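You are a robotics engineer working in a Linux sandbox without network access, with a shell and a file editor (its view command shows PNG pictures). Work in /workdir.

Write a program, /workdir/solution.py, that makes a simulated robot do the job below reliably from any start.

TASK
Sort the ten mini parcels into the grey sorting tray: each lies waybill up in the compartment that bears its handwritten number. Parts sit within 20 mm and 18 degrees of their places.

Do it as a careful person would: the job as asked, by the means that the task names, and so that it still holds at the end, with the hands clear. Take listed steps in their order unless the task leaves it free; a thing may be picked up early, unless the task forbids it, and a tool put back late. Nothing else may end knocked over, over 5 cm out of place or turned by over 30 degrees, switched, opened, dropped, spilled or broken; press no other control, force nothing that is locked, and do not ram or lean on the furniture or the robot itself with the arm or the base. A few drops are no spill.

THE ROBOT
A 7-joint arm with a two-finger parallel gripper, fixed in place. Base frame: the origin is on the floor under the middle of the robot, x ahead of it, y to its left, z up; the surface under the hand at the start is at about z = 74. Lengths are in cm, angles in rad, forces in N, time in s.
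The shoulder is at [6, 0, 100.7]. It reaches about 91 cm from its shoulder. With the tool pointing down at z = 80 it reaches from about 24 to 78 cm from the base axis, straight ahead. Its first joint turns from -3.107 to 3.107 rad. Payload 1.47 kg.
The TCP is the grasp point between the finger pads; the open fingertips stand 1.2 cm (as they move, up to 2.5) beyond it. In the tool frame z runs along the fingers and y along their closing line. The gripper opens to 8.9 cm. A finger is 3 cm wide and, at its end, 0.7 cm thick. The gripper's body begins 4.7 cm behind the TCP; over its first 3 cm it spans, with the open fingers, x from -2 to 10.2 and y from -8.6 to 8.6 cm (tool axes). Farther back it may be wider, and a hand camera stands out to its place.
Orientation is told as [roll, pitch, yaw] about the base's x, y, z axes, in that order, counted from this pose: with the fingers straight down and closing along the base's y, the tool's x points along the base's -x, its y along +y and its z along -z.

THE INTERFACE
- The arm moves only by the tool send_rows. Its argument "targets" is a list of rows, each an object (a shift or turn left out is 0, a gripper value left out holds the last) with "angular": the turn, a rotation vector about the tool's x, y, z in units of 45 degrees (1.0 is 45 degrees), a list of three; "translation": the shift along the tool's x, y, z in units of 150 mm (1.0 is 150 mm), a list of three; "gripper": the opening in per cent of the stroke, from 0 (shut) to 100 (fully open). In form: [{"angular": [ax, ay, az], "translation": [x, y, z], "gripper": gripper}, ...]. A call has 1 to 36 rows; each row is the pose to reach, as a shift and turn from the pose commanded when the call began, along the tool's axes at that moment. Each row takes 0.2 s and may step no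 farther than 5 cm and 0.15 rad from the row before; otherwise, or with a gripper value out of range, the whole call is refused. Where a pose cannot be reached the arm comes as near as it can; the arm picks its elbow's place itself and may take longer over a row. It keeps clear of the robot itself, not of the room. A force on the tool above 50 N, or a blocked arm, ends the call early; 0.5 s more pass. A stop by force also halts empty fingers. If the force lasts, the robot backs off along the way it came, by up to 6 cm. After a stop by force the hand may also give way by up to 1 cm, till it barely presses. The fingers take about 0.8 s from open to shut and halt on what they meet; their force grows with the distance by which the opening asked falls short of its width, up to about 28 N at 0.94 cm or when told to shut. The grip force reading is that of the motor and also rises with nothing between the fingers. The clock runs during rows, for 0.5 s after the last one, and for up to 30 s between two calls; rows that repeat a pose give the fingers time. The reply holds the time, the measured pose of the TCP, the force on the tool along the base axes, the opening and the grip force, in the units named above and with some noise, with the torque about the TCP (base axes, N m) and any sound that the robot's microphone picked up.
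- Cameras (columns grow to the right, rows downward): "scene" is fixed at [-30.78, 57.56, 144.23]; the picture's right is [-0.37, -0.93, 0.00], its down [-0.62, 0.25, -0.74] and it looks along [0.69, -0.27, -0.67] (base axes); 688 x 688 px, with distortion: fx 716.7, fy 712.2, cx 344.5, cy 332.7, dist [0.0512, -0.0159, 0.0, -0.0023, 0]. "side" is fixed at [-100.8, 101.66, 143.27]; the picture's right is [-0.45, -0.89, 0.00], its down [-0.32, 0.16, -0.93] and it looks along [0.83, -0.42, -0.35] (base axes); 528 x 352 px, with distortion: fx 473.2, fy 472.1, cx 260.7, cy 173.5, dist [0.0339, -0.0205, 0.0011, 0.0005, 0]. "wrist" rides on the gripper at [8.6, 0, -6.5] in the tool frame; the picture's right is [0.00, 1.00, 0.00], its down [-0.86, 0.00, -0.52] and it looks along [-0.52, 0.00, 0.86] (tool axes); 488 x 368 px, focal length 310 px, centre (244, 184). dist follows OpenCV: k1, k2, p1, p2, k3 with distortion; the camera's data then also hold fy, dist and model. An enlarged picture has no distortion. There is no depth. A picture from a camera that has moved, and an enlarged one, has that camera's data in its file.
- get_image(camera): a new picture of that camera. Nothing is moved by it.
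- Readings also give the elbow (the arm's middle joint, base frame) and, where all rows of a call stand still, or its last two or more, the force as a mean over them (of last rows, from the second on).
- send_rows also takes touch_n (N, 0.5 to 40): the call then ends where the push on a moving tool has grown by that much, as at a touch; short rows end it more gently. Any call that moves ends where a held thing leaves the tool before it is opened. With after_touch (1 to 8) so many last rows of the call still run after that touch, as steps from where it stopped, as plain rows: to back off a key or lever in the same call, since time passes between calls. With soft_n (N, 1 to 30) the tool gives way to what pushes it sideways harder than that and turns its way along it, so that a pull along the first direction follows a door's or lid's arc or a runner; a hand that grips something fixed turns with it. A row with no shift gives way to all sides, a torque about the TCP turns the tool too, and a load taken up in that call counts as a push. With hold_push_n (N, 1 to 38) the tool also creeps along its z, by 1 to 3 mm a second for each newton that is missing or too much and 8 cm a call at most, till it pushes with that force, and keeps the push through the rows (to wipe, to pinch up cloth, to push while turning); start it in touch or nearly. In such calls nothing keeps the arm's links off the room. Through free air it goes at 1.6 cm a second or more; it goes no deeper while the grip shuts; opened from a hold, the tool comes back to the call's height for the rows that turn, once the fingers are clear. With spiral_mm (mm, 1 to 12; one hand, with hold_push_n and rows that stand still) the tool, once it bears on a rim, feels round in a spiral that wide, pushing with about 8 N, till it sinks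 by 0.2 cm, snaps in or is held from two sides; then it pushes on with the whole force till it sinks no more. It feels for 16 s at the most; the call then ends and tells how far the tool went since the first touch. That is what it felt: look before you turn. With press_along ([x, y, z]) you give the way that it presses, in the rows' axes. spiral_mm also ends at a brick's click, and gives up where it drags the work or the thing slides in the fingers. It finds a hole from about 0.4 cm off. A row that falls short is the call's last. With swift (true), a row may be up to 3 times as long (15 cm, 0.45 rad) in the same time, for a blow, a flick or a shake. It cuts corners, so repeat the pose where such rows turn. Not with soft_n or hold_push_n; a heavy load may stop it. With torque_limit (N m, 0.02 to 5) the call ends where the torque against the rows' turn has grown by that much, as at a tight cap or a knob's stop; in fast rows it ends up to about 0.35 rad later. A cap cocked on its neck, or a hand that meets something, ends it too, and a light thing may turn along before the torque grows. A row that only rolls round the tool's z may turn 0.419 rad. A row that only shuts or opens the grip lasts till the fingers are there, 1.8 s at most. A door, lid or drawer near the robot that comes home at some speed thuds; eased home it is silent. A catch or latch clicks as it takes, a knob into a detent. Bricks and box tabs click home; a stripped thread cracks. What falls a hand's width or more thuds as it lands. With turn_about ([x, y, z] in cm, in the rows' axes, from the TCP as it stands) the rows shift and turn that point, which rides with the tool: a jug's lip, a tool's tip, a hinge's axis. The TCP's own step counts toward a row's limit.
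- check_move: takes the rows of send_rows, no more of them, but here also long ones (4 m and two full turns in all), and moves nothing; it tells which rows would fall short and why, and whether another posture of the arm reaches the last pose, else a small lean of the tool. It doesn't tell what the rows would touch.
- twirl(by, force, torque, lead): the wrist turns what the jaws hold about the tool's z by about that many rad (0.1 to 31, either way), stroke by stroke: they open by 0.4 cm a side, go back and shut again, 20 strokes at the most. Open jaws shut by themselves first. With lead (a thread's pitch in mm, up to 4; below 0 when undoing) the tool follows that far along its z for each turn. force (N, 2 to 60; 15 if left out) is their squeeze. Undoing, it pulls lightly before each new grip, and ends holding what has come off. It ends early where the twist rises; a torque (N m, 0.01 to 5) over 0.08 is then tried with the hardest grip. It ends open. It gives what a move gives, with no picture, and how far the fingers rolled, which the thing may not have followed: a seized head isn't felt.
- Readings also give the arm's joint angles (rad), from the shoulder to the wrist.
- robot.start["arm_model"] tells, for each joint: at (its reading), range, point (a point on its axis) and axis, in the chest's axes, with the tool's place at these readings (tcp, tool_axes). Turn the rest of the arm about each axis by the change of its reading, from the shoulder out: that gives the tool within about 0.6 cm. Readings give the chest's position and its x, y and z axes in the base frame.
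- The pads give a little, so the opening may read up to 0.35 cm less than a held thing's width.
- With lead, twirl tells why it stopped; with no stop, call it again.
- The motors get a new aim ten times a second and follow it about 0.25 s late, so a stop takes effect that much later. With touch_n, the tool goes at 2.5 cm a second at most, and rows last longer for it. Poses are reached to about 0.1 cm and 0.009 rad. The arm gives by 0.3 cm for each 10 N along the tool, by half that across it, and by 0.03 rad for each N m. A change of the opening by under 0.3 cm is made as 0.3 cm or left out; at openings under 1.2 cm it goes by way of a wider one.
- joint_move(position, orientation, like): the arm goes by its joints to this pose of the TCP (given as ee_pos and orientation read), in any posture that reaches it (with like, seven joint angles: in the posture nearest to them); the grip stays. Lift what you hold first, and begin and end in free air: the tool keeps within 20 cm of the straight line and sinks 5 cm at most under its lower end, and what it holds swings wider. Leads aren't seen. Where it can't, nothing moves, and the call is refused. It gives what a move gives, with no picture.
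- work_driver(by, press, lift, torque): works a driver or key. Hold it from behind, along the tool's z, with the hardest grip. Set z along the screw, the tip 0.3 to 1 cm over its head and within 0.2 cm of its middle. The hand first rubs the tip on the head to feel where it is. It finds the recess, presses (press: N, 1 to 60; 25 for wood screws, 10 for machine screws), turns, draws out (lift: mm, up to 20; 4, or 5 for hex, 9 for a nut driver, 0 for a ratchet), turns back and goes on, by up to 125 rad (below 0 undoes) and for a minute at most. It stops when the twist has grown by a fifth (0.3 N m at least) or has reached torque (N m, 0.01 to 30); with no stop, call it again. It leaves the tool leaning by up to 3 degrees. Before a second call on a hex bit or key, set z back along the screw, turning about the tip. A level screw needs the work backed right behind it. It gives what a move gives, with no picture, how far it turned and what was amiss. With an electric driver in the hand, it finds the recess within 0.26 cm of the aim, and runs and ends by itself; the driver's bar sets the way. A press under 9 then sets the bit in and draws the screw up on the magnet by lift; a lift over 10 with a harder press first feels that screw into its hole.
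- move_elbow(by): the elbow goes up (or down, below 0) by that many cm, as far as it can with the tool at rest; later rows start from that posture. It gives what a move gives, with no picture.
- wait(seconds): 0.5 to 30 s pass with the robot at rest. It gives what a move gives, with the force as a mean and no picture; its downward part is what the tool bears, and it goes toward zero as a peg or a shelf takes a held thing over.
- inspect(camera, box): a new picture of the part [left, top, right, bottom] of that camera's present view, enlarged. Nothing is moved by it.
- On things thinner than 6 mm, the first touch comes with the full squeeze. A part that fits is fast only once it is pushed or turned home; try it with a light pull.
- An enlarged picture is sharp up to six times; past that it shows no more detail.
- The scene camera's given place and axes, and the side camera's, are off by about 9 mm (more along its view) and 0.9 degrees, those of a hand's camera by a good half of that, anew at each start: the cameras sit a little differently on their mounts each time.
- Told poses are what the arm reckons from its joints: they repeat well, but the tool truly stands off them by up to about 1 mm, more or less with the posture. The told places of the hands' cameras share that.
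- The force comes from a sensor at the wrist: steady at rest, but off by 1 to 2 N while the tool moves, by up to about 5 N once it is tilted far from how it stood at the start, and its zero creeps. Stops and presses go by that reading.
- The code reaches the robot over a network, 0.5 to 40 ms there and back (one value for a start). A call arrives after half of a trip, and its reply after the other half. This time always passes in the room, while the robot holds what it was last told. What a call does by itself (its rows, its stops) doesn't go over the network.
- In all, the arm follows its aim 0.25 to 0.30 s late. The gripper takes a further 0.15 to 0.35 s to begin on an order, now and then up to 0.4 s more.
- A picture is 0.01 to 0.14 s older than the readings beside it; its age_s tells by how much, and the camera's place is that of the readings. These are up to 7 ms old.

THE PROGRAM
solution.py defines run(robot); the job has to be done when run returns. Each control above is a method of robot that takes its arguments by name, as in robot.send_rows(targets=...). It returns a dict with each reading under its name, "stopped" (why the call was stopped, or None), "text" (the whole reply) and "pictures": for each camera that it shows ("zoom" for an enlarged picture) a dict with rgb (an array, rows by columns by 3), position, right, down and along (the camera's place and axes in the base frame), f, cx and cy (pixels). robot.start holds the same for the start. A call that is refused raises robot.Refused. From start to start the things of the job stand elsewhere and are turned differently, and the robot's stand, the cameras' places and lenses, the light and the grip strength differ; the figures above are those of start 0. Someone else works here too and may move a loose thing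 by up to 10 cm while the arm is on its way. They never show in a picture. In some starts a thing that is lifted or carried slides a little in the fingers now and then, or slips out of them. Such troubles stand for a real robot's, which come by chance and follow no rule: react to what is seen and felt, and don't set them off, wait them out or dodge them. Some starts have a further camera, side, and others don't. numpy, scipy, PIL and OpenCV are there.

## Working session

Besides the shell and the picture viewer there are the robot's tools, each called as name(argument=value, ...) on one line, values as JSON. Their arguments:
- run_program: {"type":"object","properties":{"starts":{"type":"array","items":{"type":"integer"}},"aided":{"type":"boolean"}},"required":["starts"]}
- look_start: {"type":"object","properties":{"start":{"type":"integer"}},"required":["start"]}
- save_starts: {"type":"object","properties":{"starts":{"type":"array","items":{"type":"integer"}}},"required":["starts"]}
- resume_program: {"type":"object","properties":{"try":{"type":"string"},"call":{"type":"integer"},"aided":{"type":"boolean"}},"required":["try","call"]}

Start 0 reads:
t: 0.0
ee_pos: [38.12, 37.38, 99.62]
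orientation: [0.0, 0.0, 0.0]
force: [0.0, 0.0, 0.0]
wrist_torque: [0.0, 0.0, 0.0]
finger_gap: 8.88
grasp_force: 0.0
joint angles: [0.855, 0.059, 0.007, 1.887, 0.0, 1.196, -2.281]
elbow: [10.6, 5.29, 129.6]
chest position: [-0.0, 0.01, 100.7]
chest axes: [[1.0, 0.0, 0.0], [0.0, 1.0, 0.0], [0.0, 0.0, 1.0]]
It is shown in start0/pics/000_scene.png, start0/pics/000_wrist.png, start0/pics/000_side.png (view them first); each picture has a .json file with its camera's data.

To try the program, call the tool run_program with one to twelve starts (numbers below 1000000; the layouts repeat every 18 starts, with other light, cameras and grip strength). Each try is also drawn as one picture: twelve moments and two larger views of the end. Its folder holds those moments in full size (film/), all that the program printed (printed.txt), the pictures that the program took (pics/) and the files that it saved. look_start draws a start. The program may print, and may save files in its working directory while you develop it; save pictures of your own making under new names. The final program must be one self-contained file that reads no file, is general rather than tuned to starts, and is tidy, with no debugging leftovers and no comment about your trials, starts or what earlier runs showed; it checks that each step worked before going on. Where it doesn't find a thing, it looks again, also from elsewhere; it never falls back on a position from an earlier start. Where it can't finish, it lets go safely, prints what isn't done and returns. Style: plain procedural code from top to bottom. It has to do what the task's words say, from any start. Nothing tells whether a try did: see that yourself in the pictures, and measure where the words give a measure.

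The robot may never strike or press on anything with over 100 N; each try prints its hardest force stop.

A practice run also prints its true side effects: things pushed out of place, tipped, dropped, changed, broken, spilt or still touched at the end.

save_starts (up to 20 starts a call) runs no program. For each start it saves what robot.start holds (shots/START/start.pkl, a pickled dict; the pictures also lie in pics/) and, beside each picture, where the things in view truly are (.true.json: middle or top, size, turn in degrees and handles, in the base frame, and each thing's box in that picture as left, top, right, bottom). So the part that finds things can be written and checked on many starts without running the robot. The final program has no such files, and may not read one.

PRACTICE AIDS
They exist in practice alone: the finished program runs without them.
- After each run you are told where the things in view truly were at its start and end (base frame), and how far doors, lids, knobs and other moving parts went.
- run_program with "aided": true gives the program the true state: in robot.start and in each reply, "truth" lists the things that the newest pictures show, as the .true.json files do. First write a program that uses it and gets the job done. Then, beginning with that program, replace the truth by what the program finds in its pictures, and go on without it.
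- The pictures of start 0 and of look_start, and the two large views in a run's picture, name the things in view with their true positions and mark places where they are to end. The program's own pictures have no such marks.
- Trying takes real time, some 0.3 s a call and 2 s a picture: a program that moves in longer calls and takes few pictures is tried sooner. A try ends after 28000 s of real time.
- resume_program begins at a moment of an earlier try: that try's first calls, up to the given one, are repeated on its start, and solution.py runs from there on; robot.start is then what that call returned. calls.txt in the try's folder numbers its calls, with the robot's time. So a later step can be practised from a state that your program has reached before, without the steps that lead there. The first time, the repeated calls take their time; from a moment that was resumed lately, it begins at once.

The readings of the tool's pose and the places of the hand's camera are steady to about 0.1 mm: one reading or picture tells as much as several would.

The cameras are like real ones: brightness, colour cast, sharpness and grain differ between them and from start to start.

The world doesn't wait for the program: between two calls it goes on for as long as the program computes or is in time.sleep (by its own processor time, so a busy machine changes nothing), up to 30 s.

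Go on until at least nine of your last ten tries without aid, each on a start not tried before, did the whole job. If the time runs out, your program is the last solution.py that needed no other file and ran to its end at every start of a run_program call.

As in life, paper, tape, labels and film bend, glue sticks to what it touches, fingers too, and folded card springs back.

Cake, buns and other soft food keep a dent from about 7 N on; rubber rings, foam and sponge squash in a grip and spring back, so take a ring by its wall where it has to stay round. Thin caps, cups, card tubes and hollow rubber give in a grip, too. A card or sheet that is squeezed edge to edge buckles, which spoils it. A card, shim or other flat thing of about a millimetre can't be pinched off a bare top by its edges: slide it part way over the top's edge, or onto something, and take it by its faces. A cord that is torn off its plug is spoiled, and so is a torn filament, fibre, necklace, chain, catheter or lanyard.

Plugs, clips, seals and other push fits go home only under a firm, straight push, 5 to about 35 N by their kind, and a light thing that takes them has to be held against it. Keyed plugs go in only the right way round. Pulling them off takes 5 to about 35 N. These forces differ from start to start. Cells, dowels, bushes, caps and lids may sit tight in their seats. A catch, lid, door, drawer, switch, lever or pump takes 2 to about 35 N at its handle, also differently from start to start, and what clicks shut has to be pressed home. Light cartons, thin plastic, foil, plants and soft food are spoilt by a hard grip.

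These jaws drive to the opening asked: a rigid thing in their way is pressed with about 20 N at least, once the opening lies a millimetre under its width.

```bash
cd /workdir; ls -laR . | head -50; cat start0/pics/*.json; nproc; free -g; python3 -c "import cv2, numpy, scipy; print(cv2.__version__, numpy.__version__, scipy.__version__)"; pip list 2>/dev/null
```

```text
.:
total 16
drwxr-xr-x  4 agent agent 4096 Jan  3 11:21 .
drwxr-xr-x 22 root  root  4096 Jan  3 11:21 ..
drwxr-xr-x  2 agent agent 4096 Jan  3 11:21 pics
drwxr-xr-x  3 agent agent 4096 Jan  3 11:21 start0

./pics:
total 8
drwxr-xr-x 2 agent agent 4096 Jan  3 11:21 .
drwxr-xr-x 4 agent agent 4096 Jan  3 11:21 ..

./start0:
total 12
drwxr-xr-x 3 agent agent 4096 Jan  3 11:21 .
drwxr-xr-x 4 agent agent 4096 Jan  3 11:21 ..
drwxr-xr-x 2 agent agent 4096 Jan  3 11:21 pics

./start0/pics:
total 1148
drwxr-xr-x 2 agent agent   4096 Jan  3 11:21 .
drwxr-xr-x 3 agent agent   4096 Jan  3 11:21 ..
-rw-r--r-- 1 agent agent    272 Jan  1  1970 000_scene.json
-rw-r--r-- 1 agent agent 663244 Jan  1  1970 000_scene.png
-rw-r--r-- 1 agent agent    277 Jan  1  1970 000_side.json
-rw-r--r-- 1 agent agent 210614 Jan  1  1970 000_side.png
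-rw-r--r-- 1 agent agent    191 Jan  1  1970 000_wrist.json
-rw-r--r-- 1 agent agent 274738 Jan  1  1970 000_wrist.png
{"position": [-30.78, 57.56, 144.23], "right": [-0.368, -0.9298, 0.0], "down": [-0.6222, 0.2463, -0.7431], "along": [0.691, -0.2735, -0.6691], "f": 716.7, "cx": 344.5, "cy": 332.7, "fy": 712.2, "dist": [0.0512, -0.0159, 0.0, -0.0023, 0], "model": "radial", "age_s": 0.141}{"position": [-100.8, 101.66, 143.27], "right": [-0.4544, -0.8908, 0.0], "down": [-0.3161, 0.1613, -0.9349], "along": [0.8328, -0.4249, -0.3549], "f": 473.2, "cx": 260.7, "cy": 173.5, "fy": 472.1, "dist": [0.0339, -0.0205, 0.0011, 0.0005, 0], "model": "radial", "age_s": 0.115}{"position": [29.48, 37.22, 106.11], "right": [0.0, 1.0, -0.0007], "down": [0.8557, 0.0003, 0.5174], "along": [0.5174, -0.0006, -0.8557], "f": 310.0, "cx": 244.0, "cy": 184.0, "age_s": 0.119}2
               total        used        free      shared  buff/cache   available
Mem:               3           0           3           0           0           3
Swap:              0           0           0
4.12.0 2.3.5 1.16.1
```

View /workdir/start0/pics/000_scene.png

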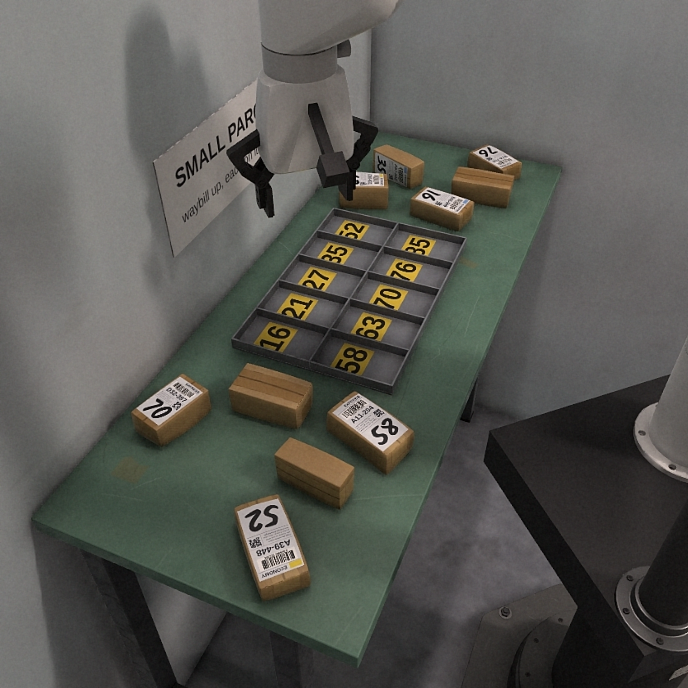

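View /workdir/start0/pics/000_wrist.png

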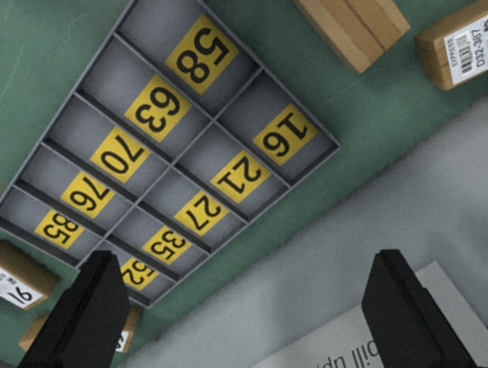

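View /workdir/start0/pics/000_side.png

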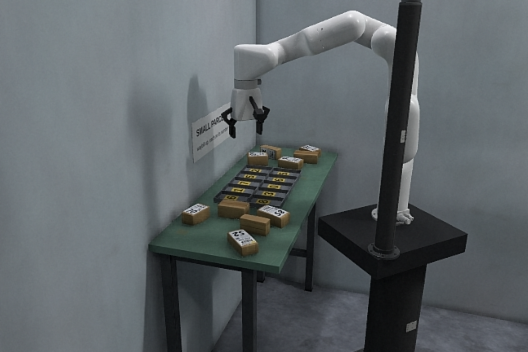

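save_starts(starts=[0,1,2,3,4,5,6,7,8,9,10,11,12,13,14,15,16,17])

```text
shots/0: start.pkl, 
shots/1: start.pkl, 
shots/2: start.pkl, 
shots/3: start.pkl, 
shots/4: start.pkl, 
shots/5: start.pkl, 
shots/6: start.pkl, 
shots/7: start.pkl, 
shots/8: start.pkl, 
shots/9: start.pkl, 
shots/10: start.pkl, 
shots/11: start.pkl, 
shots/12: start.pkl, 
shots/13: start.pkl, 
shots/14: start.pkl, pics/000_scene.true.json, pics/000_wrist.true.json, pics/000_side.true.json
shots/15: start.pkl, 
shots/16: start.pkl, 
shots/17: start.pkl, 
```

look_start(start=0)

```text
t: 0.0
ee_pos: [38.12, 37.38, 99.62]
orientation: [0.0, 0.0, 0.0]
force: [0.0, 0.0, 0.0]
wrist_torque: [0.0, 0.0, 0.0]
finger_gap: 8.88
grasp_force: 0.0
joint angles: [0.855, 0.059, 0.007, 1.887, 0.0, 1.196, -2.281]
elbow: [10.6, 5.29, 129.6]
chest position: [-0.0, 0.01, 100.7]
chest axes: [[1.0, 0.0, 0.0], [0.0, 1.0, 0.0], [0.0, 0.0, 1.0]]
pictures: runs/002_start0/pics/000_scene.png, runs/002_start0/pics/000_wrist.png, runs/002_start0/pics/000_side.png
```

```bash
cd /workdir; ls -R shots/0 shots/14 shots/3 runs; cat shots/14/pics/000_scene.true.json; echo; python3 -c "
import pickle
d=pickle.load(open('shots/0/start.pkl','rb'))
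for k,v in d.items():
    if k=='pictures':
        for c,p in v.items():
            print(c,{a:(b if a!='rgb' else b.shape) for a,b in p.items()})
    else: print(k,v)
"
```

```text
runs:
002_start0

runs/002_start0:
pics

runs/002_start0/pics:
000_scene.json
000_scene.png
000_side.json
000_side.png
000_wrist.json
000_wrist.png

shots/0:
pics
start.pkl

shots/0/pics:
000_scene.json
000_scene.png
000_side.json
000_side.png
000_wrist.json
000_wrist.png

shots/14:
pics
start.pkl

shots/14/pics:
000_scene.json
000_scene.png
000_scene.true.json
000_side.json
000_side.png
000_side.true.json
000_wrist.json
000_wrist.png
000_wrist.true.json

shots/3:
pics
start.pkl

shots/3/pics:
000_scene.json
000_scene.png
000_side.json
000_side.png
000_wrist.json
000_wrist.png
{"time_s": 0.0, "things": [{"name": "sorting tray", "centre": [45.3, 40.6, 74.9], "size": [36.3, 24.1, 1.9], "yaw": -48.0, "tilt": 0, "foot_top_z": [74.0, 75.9], "box": [153, 238, 330, 425]}, {"name": "mini parcel", "centre": [20.1, 52.6, 76.0], "size": [5.5, 10.3, 4.0], "yaw": 120.0, "tilt": 0, "foot_top_z": [74.0, 78.0], "box": [280, 425, 362, 479]}, {"name": "mini parcel", "centre": [14.0, 58.4, 76.5], "size": [4.9, 9.1, 3.6], "yaw": 131.0, "tilt": 90, "foot_top_z": [74.0, 78.9], "box": [295, 479, 367, 524]}, {"name": "mini parcel", "centre": [31.7, 60.0, 76.3], "size": [5.3, 9.7, 4.6], "yaw": -54.0, "tilt": 180, "foot_top_z": [74.0, 78.6], "box": [179, 416, 256, 466]}, {"name": "mini parcel", "centre": [29.6, 70.2, 76.1], "size": [5.1, 8.7, 4.2], "yaw": 130.0, "tilt": 0, "foot_top_z": [74.0, 78.2], "box": [137, 477, 210, 528]}, {"name": "mini parcel", "centre": [14.9, 72.5, 75.7], "size": [5.6, 10.7, 3.4], "yaw": -11.0, "tilt": 0, "foot_top_z": [74.0, 77.4], "box": [200, 536, 299, 628]}, {"name": "mini parcel", "centre":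 [51.0, 14.6, 75.9], "size": [5.4, 9.9, 3.8], "yaw": -55.0, "tilt": 0, "foot_top_z": [74.0, 77.8], "box": [291, 201, 351, 238]}, {"name": "mini parcel", "centre": [58.2, 5.9, 76.2], "size": [5.2, 10.5, 4.4], "yaw": 145.0, "tilt": 180, "foot_top_z": [74.0, 78.4], "box": [289, 157, 353, 198]}, {"name": "mini parcel", "centre": [61.5, 21.7, 76.4], "size": [5.5, 8.9, 4.8], "yaw": 140.0, "tilt": 0, "foot_top_z": [74.0, 78.8], "box": [217, 193, 275, 235]}, {"name": "mini parcel", "centre": [72.5, 20.3, 76.5], "size": [5.0, 10.1, 4.0], "yaw": 157.0, "tilt": 90, "foot_top_z": [74.0, 79.0], "box": [174, 164, 234, 206]}, {"name": "mini parcel", "centre": [73.0, 4.2, 75.7], "size": [5.3, 9.3, 3.5], "yaw": -93.0, "tilt": 0, "foot_top_z": [74.0, 77.5], "box": [237, 124, 291, 167]}]}
stopped None
text t: 0.0
ee_pos: [38.12, 37.38, 99.62]
orientation: [0.0, 0.0, 0.0]
force: [0.0, 0.0, 0.0]
wrist_torque: [0.0, 0.0, 0.0]
finger_gap: 8.88
grasp_force: 0.0
joint angles: [0.855, 0.059, 0.007, 1.887, 0.0, 1.196, -2.281]
elbow: [10.6, 5.29, 129.6]
chest position: [-0.0, 0.01, 100.7]
chest axes: [[1.0, 0.0, 0.0], [0.0, 1.0, 0.0], [0.0, 0.0, 1.0]]
t 0.0
ee_pos [38.12, 37.38, 99.62]
orientation [0.0, 0.0, 0.0]
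force [0.0, 0.0, 0.0]
wrist_torque [0.0, 0.0, 0.0]
finger_gap 8.88
grasp_force 0.0
joint angles [0.855, 0.059, 0.007, 1.887, 0.0, 1.196, -2.281]
elbow [10.6, 5.29, 129.6]
chest position [-0.0, 0.01, 100.7]
chest axes [[1.0, 0.0, 0.0], [0.0, 1.0, 0.0], [0.0, 0.0, 1.0]]
scene {'position': array([-30.78,  57.56, 144.23]), 'right': array([-0.368 , -0.9298,  0.    ]), 'down': array([-0.6222,  0.2463, -0.7431]), 'along': array([ 0.691 , -0.2735, -0.6691]), 'f': 716.7, 'cx': 344.5, 'cy': 332.7, 'fy': 712.2, 'dist': array([ 0.0512, -0.0159,  0.    , -0.0023,  0.    ]), 'model': 'radial', 'age_s': 0.141, 'rgb': (688, 688, 3)}
wrist {'position': array([ 29.48,  37.22, 106.11]), 'right': array([ 0.e+00,  1.e+00, -7.e-04]), 'down': array([8.557e-01, 3.000e-04, 5.174e-01]), 'along': array([ 5.174e-01, -6.000e-04, -8.557e-01]), 'f': 310.0, 'cx': 244.0, 'cy': 184.0, 'age_s': 0.119, 'rgb': (368, 488, 3)}
side {'position': array([-100.8 ,  101.66,  143.27]), 'right': array([-0.4544, -0.8908,  0.    ]), 'down': array([-0.3161,  0.1613, -0.9349]), 'along': array([ 0.8328, -0.4249, -0.3549]), 'f': 473.2, 'cx': 260.7, 'cy': 173.5, 'fy': 472.1, 'dist': array([ 0.0339, -0.0205,  0.0011,  0.0005,  0.    ]), 'model': 'radial', 'age_s': 0.115, 'rgb': (352, 528, 3)}
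arm_model {'at': [0.85434, 0.05952, 0.00628, 1.88635, -0.00035, 1.19607, -2.28062], 'range': [[-3.05433, 3.05433], [-2.02458, 2.05949], [-3.05433, 3.05433], [-0.05236, 3.15905], [-3.05433, 3.05433], [-1.65806, 3.10669], [-3.05433, 3.05433]], 'point': [[6.0, 0.0, 0.0], [6.0, 0.0, 0.0], [7.14, 1.31, 29.25], [10.56, 5.29, 28.94], [33.18, 31.61, 23.6], [33.18, 31.61, 23.6], [38.14, 37.37, 13.9]], 'axis': [[0.0, 0.0, 1.0], [-0.7542, 0.6567, 0.0], [0.039, 0.0448, 0.9982], [-0.7583, 0.6519, 0.0004], [0.6065, 0.7057, -0.3662], [-0.7584, 0.6518, 0.0], [-0.0002, -0.0002, -1.0]], 'slides': [False, False, False, False, False, False, False], 'tcp': [38.13, 37.37, -1.08], 'tool_axes': [[-1.0, 0.0001, 0.0002], [0.0001, 1.0, -0.0002], [-0.0002, -0.0002, -1.0]]}
```

View /workdir/runs/002_start0/pics/000_scene.png

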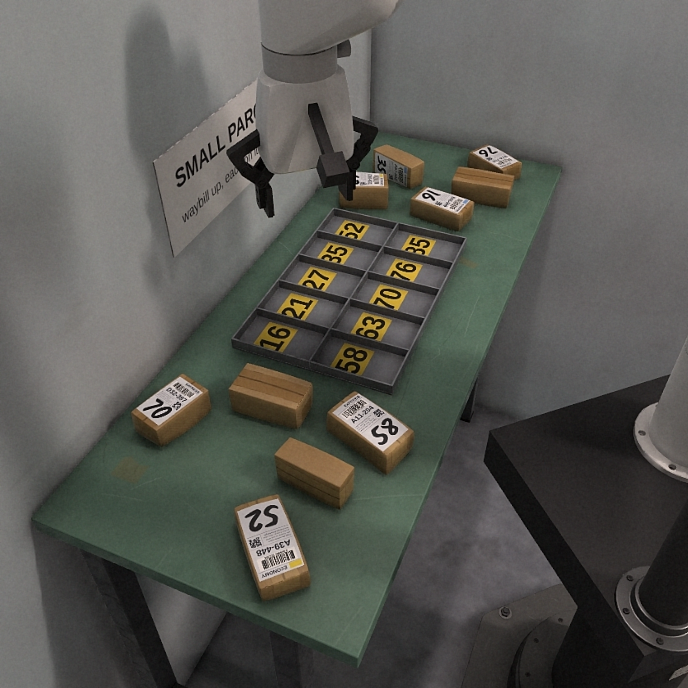

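```bash
cd /workdir; mkdir -p viz; python3 -c "
import cv2, numpy as np
for k in range(3):
    ims=[]
    for s in range(k*6,k*6+6):
        im=cv2.imread(f'shots/{s}/pics/000_scene.png'); print(s,im.shape)
        im=cv2.resize(im,(660,660)); cv2.putText(im,str(s),(10,30),0,1,(0,0,255),2); ims.append(im)
    cv2.imwrite(f'viz/scenes{k}.png',np.vstack([np.hstack(ims[:3]),np.hstack(ims[3:])]))
"; python3 -c "
import pickle
for s in range(18):
    d=pickle.load(open(f'/workdir/shots/{s}/start.pkl','rb'))
    print(s,d['ee_pos'],d['orientation'],d['chest position'],d['joint angles'],{c:(p['rgb'].shape,p['f'],p['position'].tolist()) for c,p in d['pictures'].items()})
"
```

```text
0 (688, 688, 3)
1 (688, 688, 3)
2 (688, 688, 3)
3 (688, 688, 3)
4 (688, 688, 3)
5 (688, 688, 3)
6 (688, 688, 3)
7 (688, 688, 3)
8 (688, 688, 3)
9 (688, 688, 3)
10 (688, 688, 3)
11 (688, 688, 3)
12 (688, 688, 3)
13 (688, 688, 3)
14 (688, 688, 3)
15 (688, 688, 3)
16 (688, 688, 3)
17 (688, 688, 3)
0 [38.12, 37.38, 99.62] [0.0, 0.0, 0.0] [-0.0, 0.01, 100.7] [0.855, 0.059, 0.007, 1.887, 0.0, 1.196, -2.281] {'scene': ((688, 688, 3), 716.7, [-30.78, 57.56, 144.23]), 'wrist': ((368, 488, 3), 310.0, [29.48, 37.22, 106.11]), 'side': ((352, 528, 3), 473.2, [-100.8, 101.66, 143.27])}
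1 [22.02, 28.86, 104.47] [0.0, 0.002, -0.002] [-0.0, -0.01, 100.69] [1.077, -0.51, -0.01, 2.293, -0.003, 1.358, -2.072] {'scene': ((688, 688, 3), 726.9, [-49.92, 47.44, 138.36]), 'wrist': ((368, 488, 3), 310.0, [13.37, 28.71, 110.95]), 'side': ((352, 528, 3), 473.2, [-71.9, 104.46, 111.92])}
2 [42.29, 6.16, 102.35] [0.0, 0.0, 0.0] [-0.02, 0.0, 100.69] [1.459, -0.794, -0.946, 2.204, -0.62, 1.492, -2.398] {'scene': ((688, 688, 3), 947.2, [-30.74, 77.72, 171.07]), 'wrist': ((368, 488, 3), 310.0, [33.63, 6.02, 108.81]), 'side': ((352, 528, 3), 473.2, [20.8, 118.54, 142.64])}
3 [20.35, 30.77, 101.22] [0.0, 0.0, 0.0] [0.0, 0.01, 100.71] [1.11, -0.469, 0.021, 2.356, 0.009, 1.255, -2.018] {'scene': ((688, 688, 3), 947.2, [-61.48, 118.52, 186.03]), 'wrist': ((368, 488, 3), 310.0, [11.72, 30.63, 107.71]), 'side': ((352, 528, 3), 416.1, [-17.62, 85.45, 128.46])}
4 [48.39, -0.08, 97.61] [0.0, 0.0, 0.0] [0.0, -0.01, 100.71] [1.63, -0.949, -1.215, 2.112, -0.869, 1.513, -2.447] {'scene': ((688, 688, 3), 737.3, [1.45, 48.34, 166.89]), 'wrist': ((368, 488, 3), 310.0, [39.76, -0.24, 104.08]), 'side': ((352, 528, 3), 473.2, [-5.07, 81.18, 115.19])}
5 [34.44, 17.2, 101.31] [0.0, 0.0, 0.0] [0.01, -0.0, 100.68] [0.99, -0.538, -0.365, 2.37, -0.192, 1.285, -2.414] {'scene': ((688, 688, 3), 898.4, [-12.55, 89.3, 193.21]), 'wrist': ((368, 488, 3), 310.0, [25.8, 17.04, 107.79]), 'side': ((352, 528, 3), 473.2, [-74.21, 62.97, 140.85])}
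6 [33.74, -28.87, 98.22] [-0.002, 0.0, 0.004] [-0.0, 0.0, 100.71] [-0.806, -0.241, 0.0, 2.251, 0.0, 1.131, 2.332] {'scene': ((688, 688, 3), 661.1, [30.51, 66.81, 161.97]), 'wrist': ((368, 488, 3), 310.0, [25.06, -29.06, 104.67]), 'side': ((352, 528, 3), 473.2, [-24.17, 109.39, 133.03])}
7 [40.15, 22.96, 105.96] [0.002, 0.0, 0.0] [0.01, -0.01, 100.71] [0.833, -0.236, -0.213, 2.016, -0.049, 1.356, -2.506] {'scene': ((688, 688, 3), 912.6, [-26.53, 88.02, 175.15]), 'wrist': ((368, 488, 3), 310.0, [31.51, 22.81, 112.44]), 'side': ((352, 528, 3), 434.4, [38.79, 100.97, 112.19])}
8 [41.95, -33.06, 102.28] [0.0, 0.0, 0.0] [0.02, -0.0, 100.7] [-1.22, 0.038, 0.485, 1.841, -0.019, 1.267, 2.412] {'scene': ((688, 688, 3), 691.8, [23.56, 53.53, 167.95]), 'wrist': ((368, 488, 3), 310.0, [33.31, -33.2, 108.77]), 'side': ((352, 528, 3), 405.1, [57.61, 85.82, 117.89])}
9 [42.76, -1.42, 100.72] [-0.003, -0.002, 0.0] [-0.0, 0.0, 100.71] [1.356, -0.918, -0.997, 2.232, -0.735, 1.538, -2.51] {'scene': ((688, 688, 3), 675.9, [-40.77, 60.31, 145.56]), 'wrist': ((368, 488, 3), 310.0, [34.11, -1.55, 107.17]), 'side': ((352, 528, 3), 473.2, [-96.79, 131.29, 140.25])}
10 [12.27, 41.15, 105.33] [0.0, 0.0, -0.002] [-0.02, 0.01, 100.69] [1.41, -0.215, 0.009, 2.019, 0.002, 1.335, -1.723] {'scene': ((688, 688, 3), 947.2, [-26.21, 97.79, 179.37]), 'wrist': ((368, 488, 3), 310.0, [3.61, 40.99, 111.81]), 'side': ((352, 528, 3), 445.0, [-25.6, 93.2, 112.04])}
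11 [28.94, 28.25, 98.73] [-0.002, 0.002, -0.002] [0.01, -0.01, 100.7] [0.883, -0.368, 0.005, 2.349, 0.002, 1.164, -2.253] {'scene': ((688, 688, 3), 922.4, [-35.61, 97.03, 186.94]), 'wrist': ((368, 488, 3), 310.0, [20.34, 28.1, 105.21]), 'side': ((352, 528, 3), 473.2, [-96.39, 40.18, 131.22])}
12 [43.29, 8.05, 102.98] [0.0, 0.0, 0.0] [-0.01, 0.01, 100.69] [1.513, -0.73, -0.972, 2.154, -0.586, 1.475, -2.395] {'scene': ((688, 688, 3), 756.0, [-8.03, 69.74, 138.07]), 'wrist': ((368, 488, 3), 310.0, [34.63, 7.89, 109.42]), 'side': ((352, 528, 3), 447.6, [46.07, 86.23, 120.07])}
13 [45.53, -27.9, 99.49] [0.0, 0.0, 0.002] [0.01, -0.01, 100.71] [-0.578, 0.03, -0.037, 1.925, 0.002, 1.185, 2.524] {'scene': ((688, 688, 3), 665.0, [45.12, 84.89, 148.12]), 'wrist': ((368, 488, 3), 310.0, [36.87, -28.09, 105.95]), 'side': ((352, 528, 3), 473.2, [-8.06, 125.93, 127.18])}
14 [37.93, 14.77, 106.3] [0.0, -0.001, 0.002] [0.01, 0.0, 100.69] [1.307, -0.585, -0.656, 2.169, -0.346, 1.461, -2.367] {'scene': ((688, 688, 3), 947.2, [-29.34, 111.34, 177.13]), 'wrist': ((368, 488, 3), 310.0, [29.29, 14.62, 112.73]), 'side': ((352, 528, 3), 459.4, [-31.75, 100.82, 110.45])}
15 [41.69, 12.9, 105.86] [0.0, 0.0, 0.0] [-0.01, -0.01, 100.69] [1.424, -0.564, -0.829, 2.098, -0.408, 1.457, -2.414] {'scene': ((688, 688, 3), 660.6, [-13.96, 59.64, 167.24]), 'wrist': ((368, 488, 3), 310.0, [33.03, 12.75, 112.34]), 'side': ((352, 528, 3), 418.9, [-24.75, 93.69, 117.13])}
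16 [45.96, -5.7, 98.85] [0.0, 0.0, 0.002] [-0.0, 0.0, 100.7] [-1.674, -0.906, 1.14, 2.159, 0.799, 1.501, 2.327] {'scene': ((688, 688, 3), 707.2, [-12.8, -47.27, 165.13]), 'wrist': ((368, 488, 3), 310.0, [37.31, -5.88, 105.27]), 'side': ((352, 528, 3), 473.2, [40.88, 79.71, 109.89])}
17 [42.37, -1.16, 104.47] [0.0, 0.0, 0.0] [-0.0, -0.0, 100.7] [1.321, -0.859, -0.925, 2.152, -0.649, 1.592, -2.552] {'scene': ((688, 688, 3), 739.7, [-20.59, 61.22, 140.36]), 'wrist': ((368, 488, 3), 310.0, [33.71, -1.29, 110.94]), 'side': ((352, 528, 3), 473.2, [45.89, 115.48, 142.91])}
```

View /workdir/viz/scenes0.png

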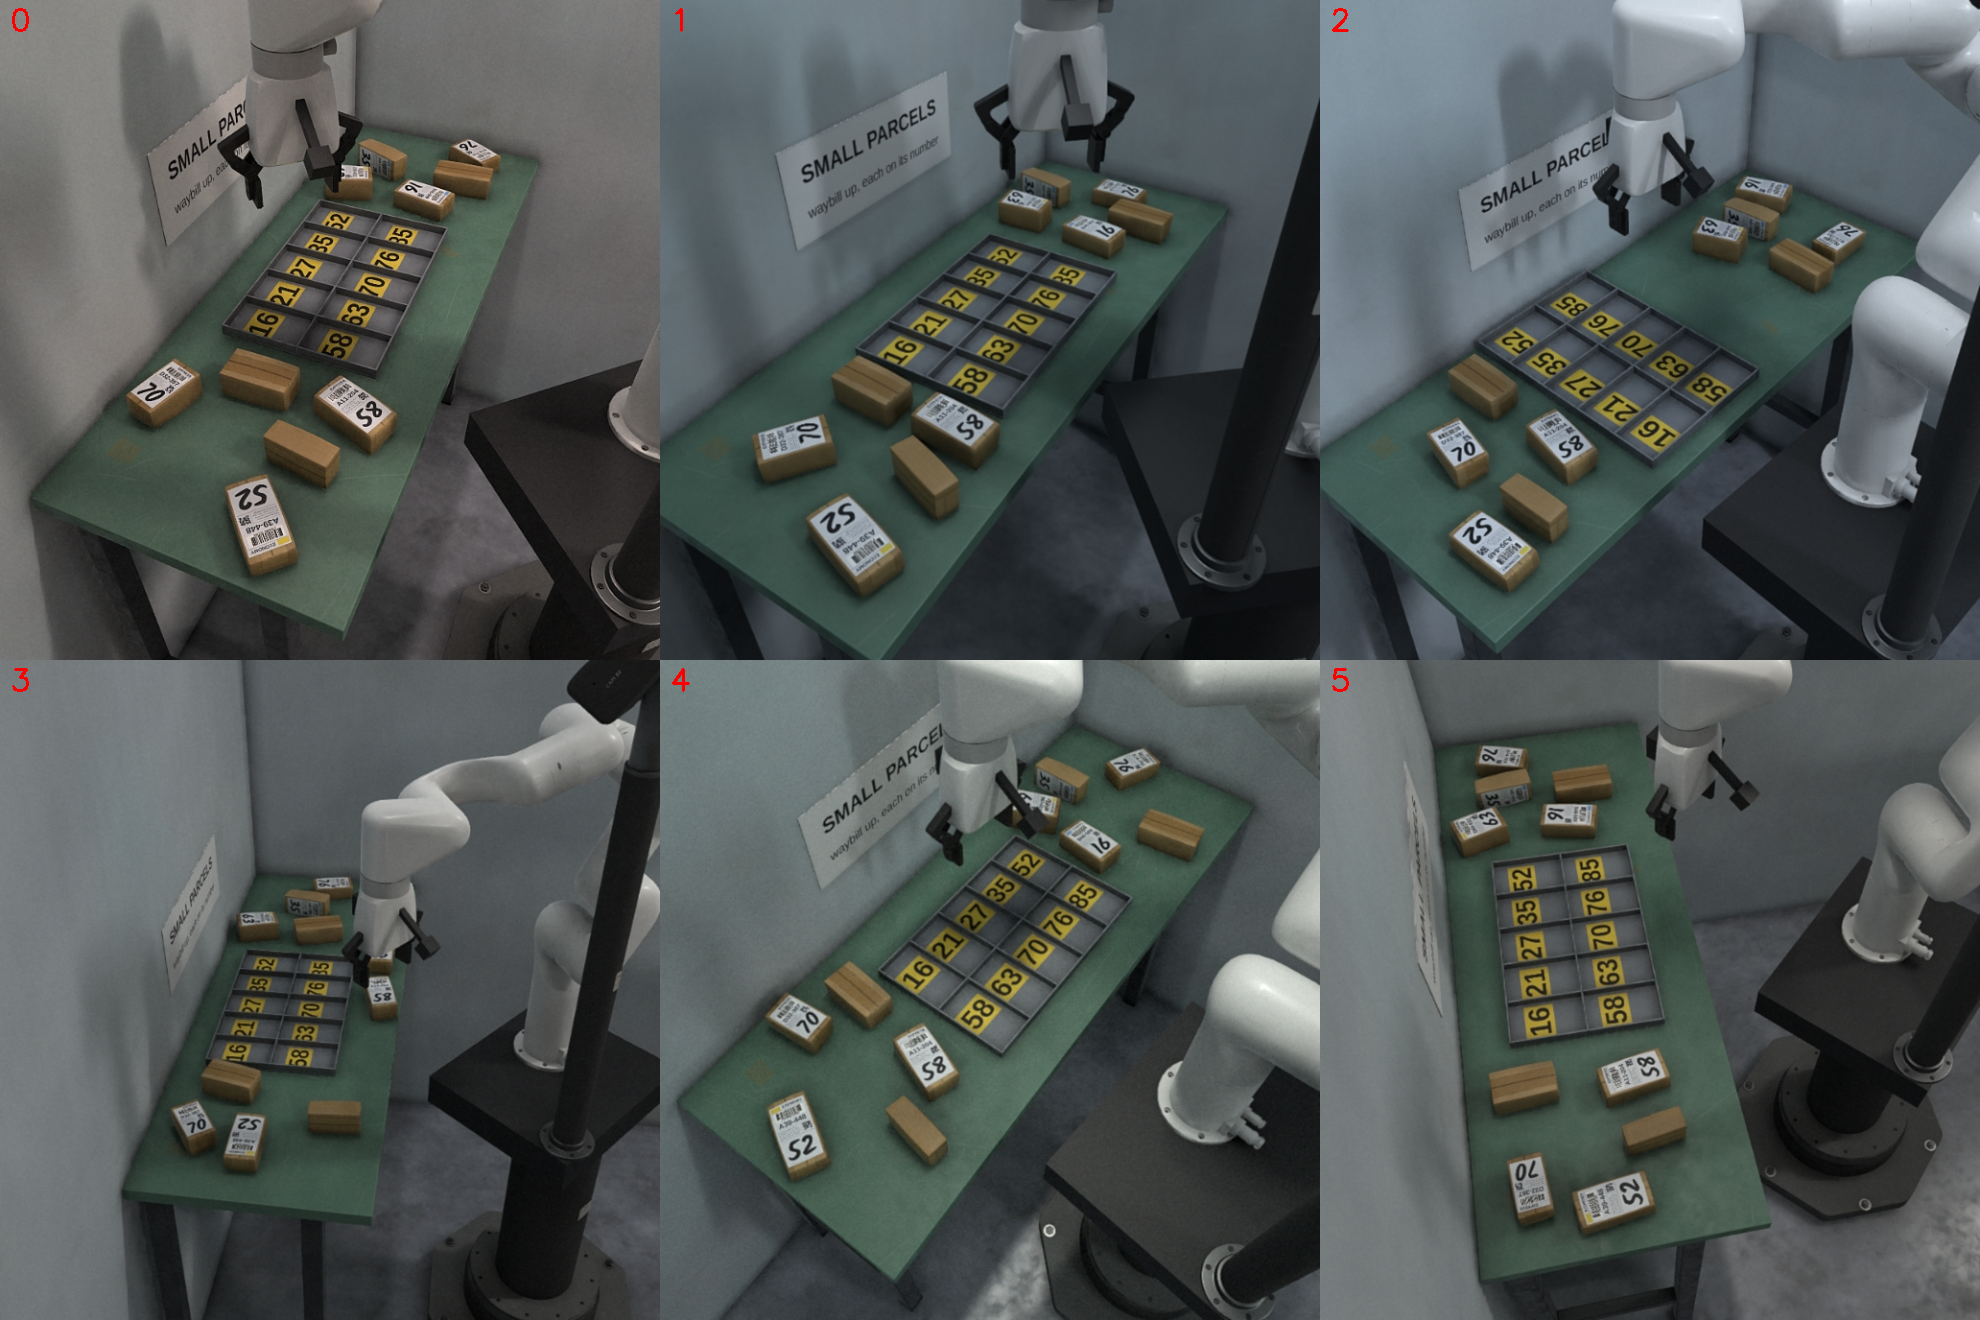

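View /workdir/viz/scenes1.png

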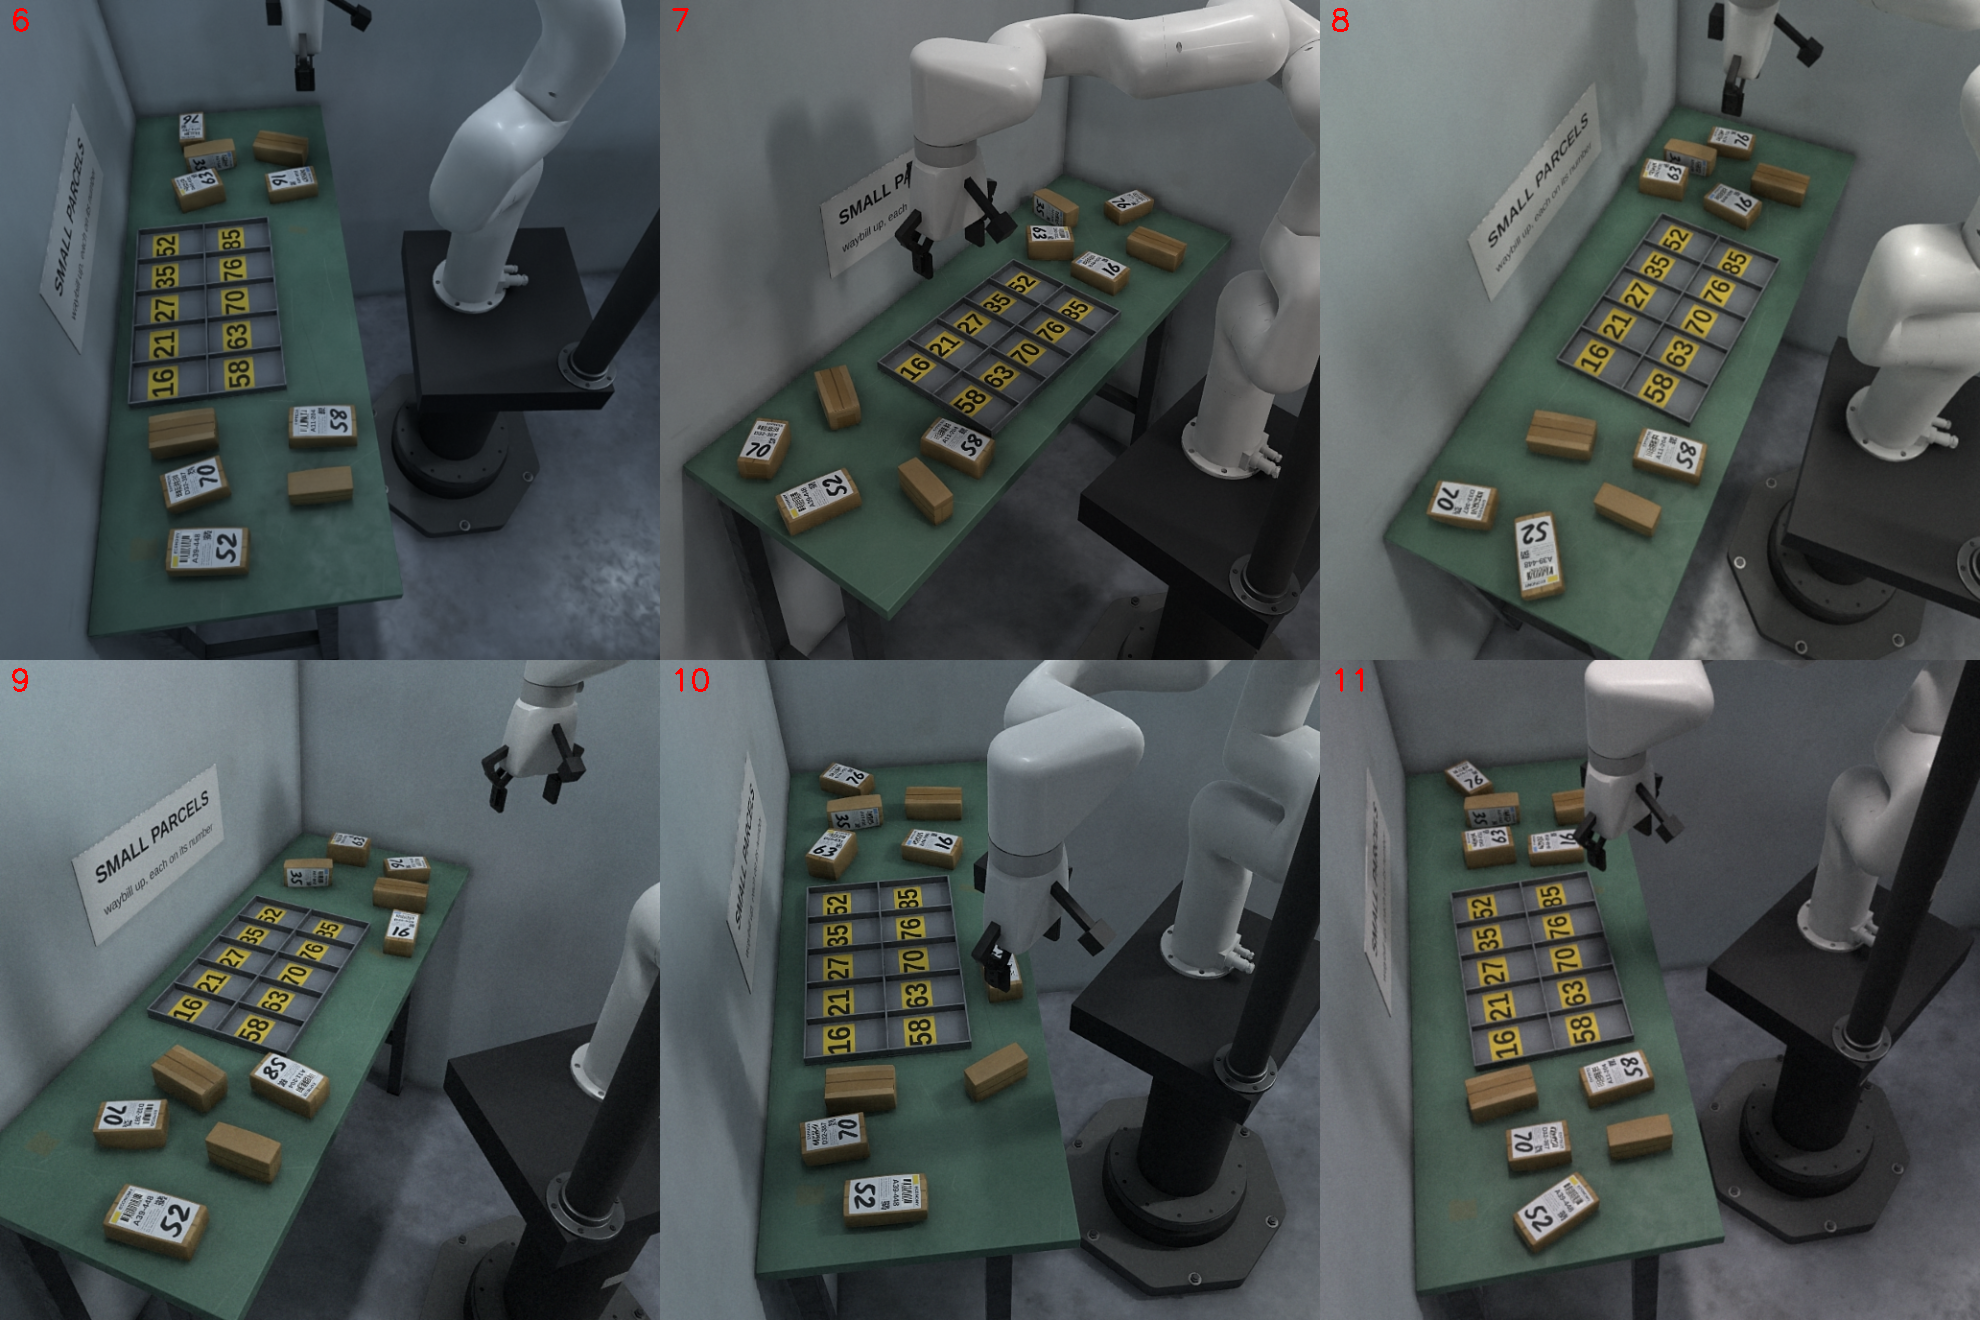

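View /workdir/viz/scenes2.png

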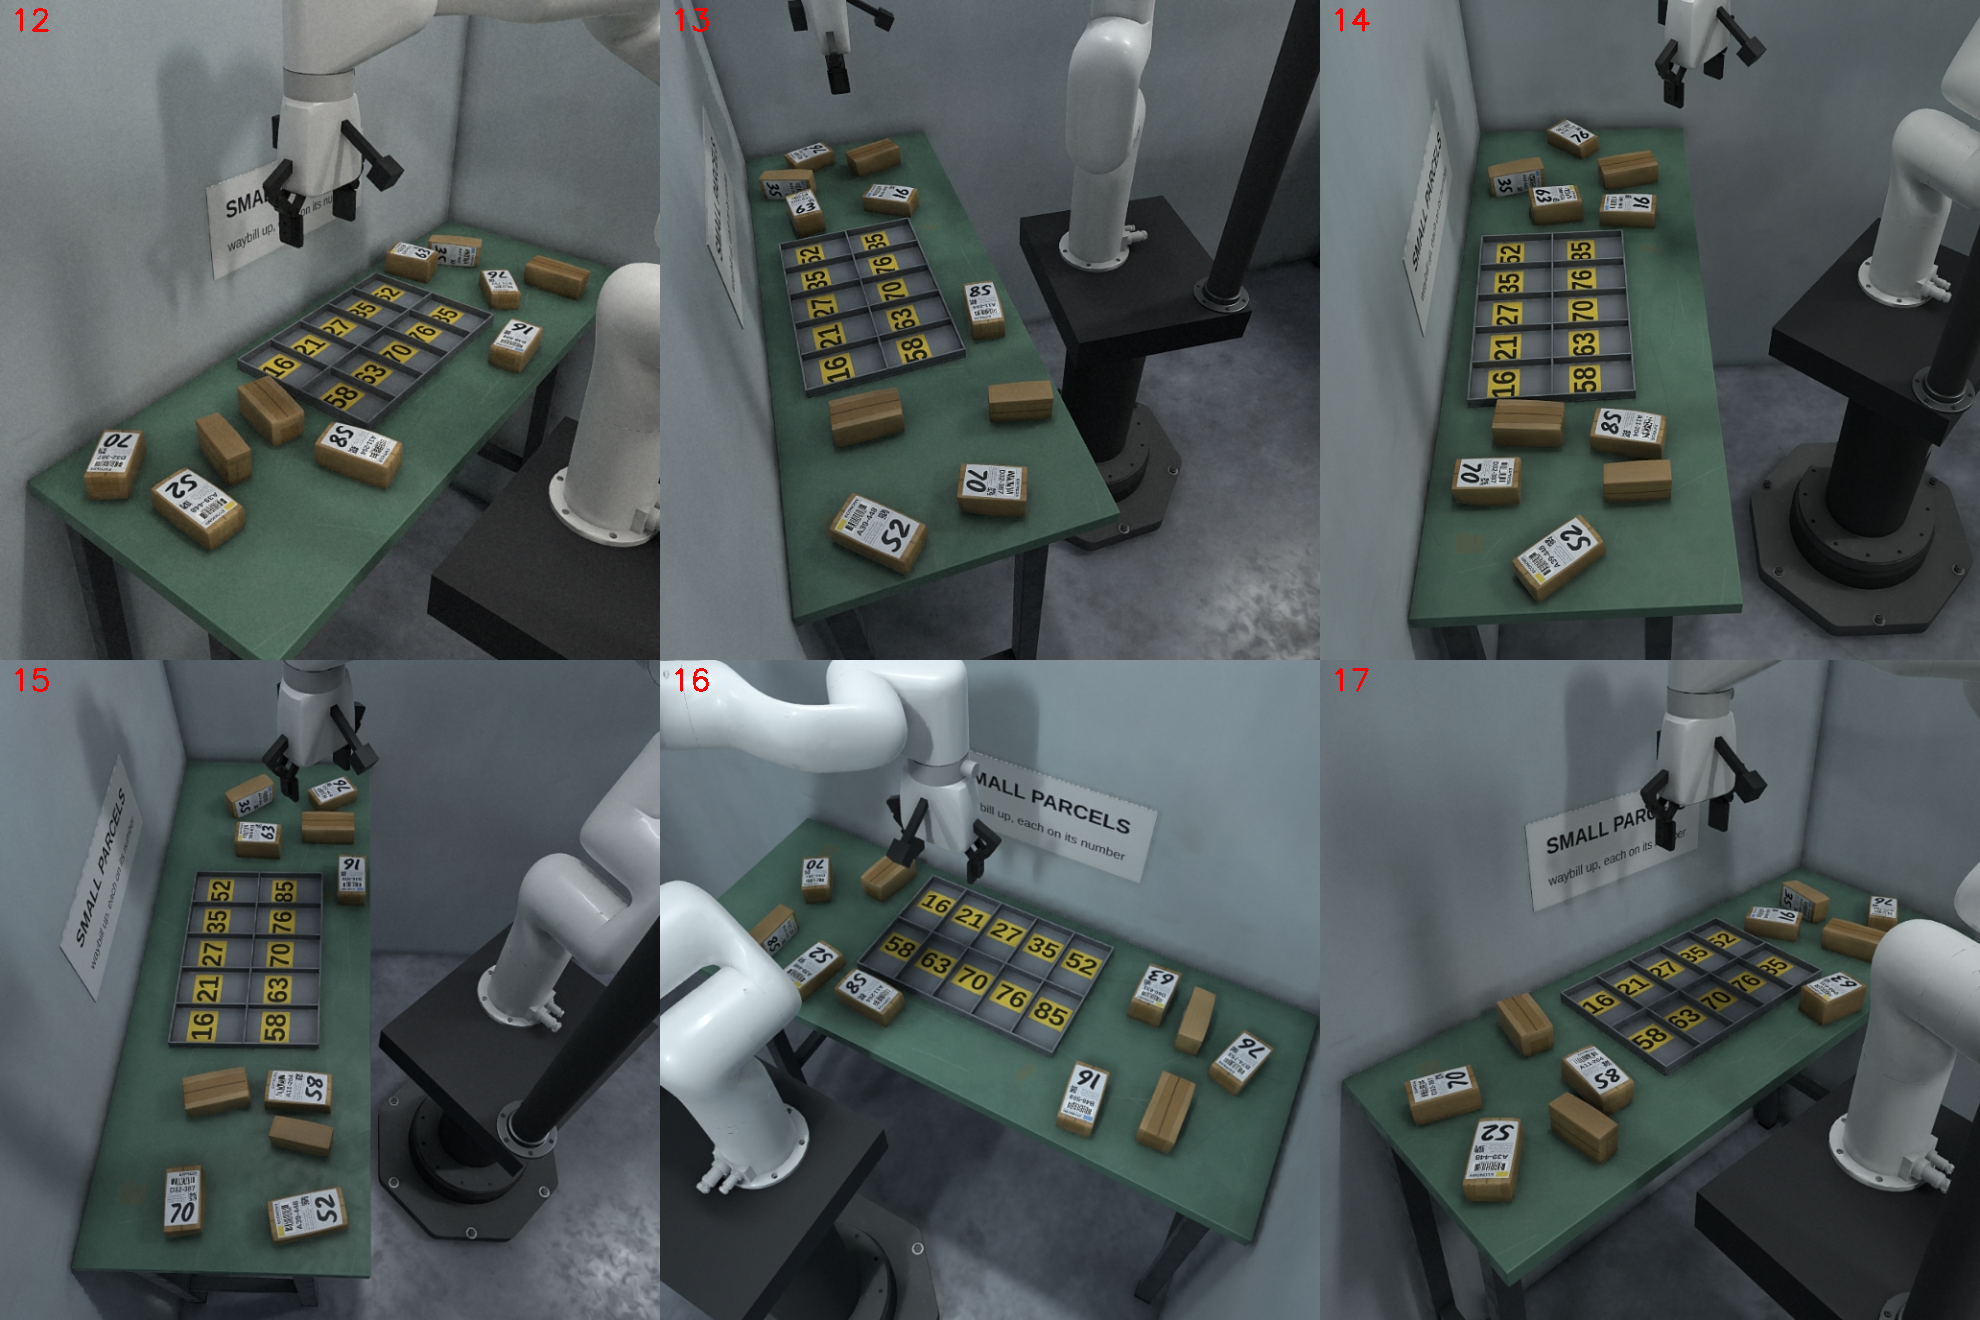

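```bash
cd /workdir; cat > solution.py <<'EOF'
import numpy as np, time, pickle
from scipy.spatial.transform import Rotation as Rot
R0=np.diag([-1.,1,-1])
def pose(r): return np.array(r['ee_pos']), Rot.from_euler('xyz',r['orientation']).as_matrix()@R0
def show(tag,r):
    print('==',tag,time.time()); print(r['text']); print({k:(v if k not in('pictures','text') else None) for k,v in r.items() if k not in ('arm_model',)})
    for c,p in r['pictures'].items(): print(c,{a:(b if a!='rgb' else b.shape) for a,b in p.items()})
def run(robot):
    print([m for m in dir(robot) if not m.startswith('_')])
    r=robot.start; show('start',r)
    r=robot.inspect(camera='wrist',box=[0,0,488,368]); show('insp full',r)
    r=robot.inspect(camera='wrist',box=[300,0,488,140]); show('insp part',r)
    r=robot.inspect(camera='scene',box=[120,340,420,620]); show('insp scene',r)
    r=robot.send_rows(targets=[{'translation':[0.1*i,0.1*i,0],'angular':[0,0,-0.1*i]} for i in range(1,8)]); show('rows',r)
    r=robot.check_move(targets=[{'translation':[0,0,0],'angular':[0,1,0]},{'translation':[1.5,0,0],'angular':[0,1,0]},{'translation':[2.5,-1,0],'angular':[0,0,0]},{'translation':[0,0,0],'angular':[0,0,3]},{'translation':[0,0,0],'angular':[0,0,-3]}]); show('check',r)
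    r=robot.get_image(camera='wrist'); show('img',r)
    r=robot.wait(seconds=0.5); show('wait',r)
    r=robot.send_rows(targets=[{'gripper':0}]); show('shut',r)
    r=robot.get_image(camera='wrist'); show('img',r)
EOF
```

```text
(no output)
```

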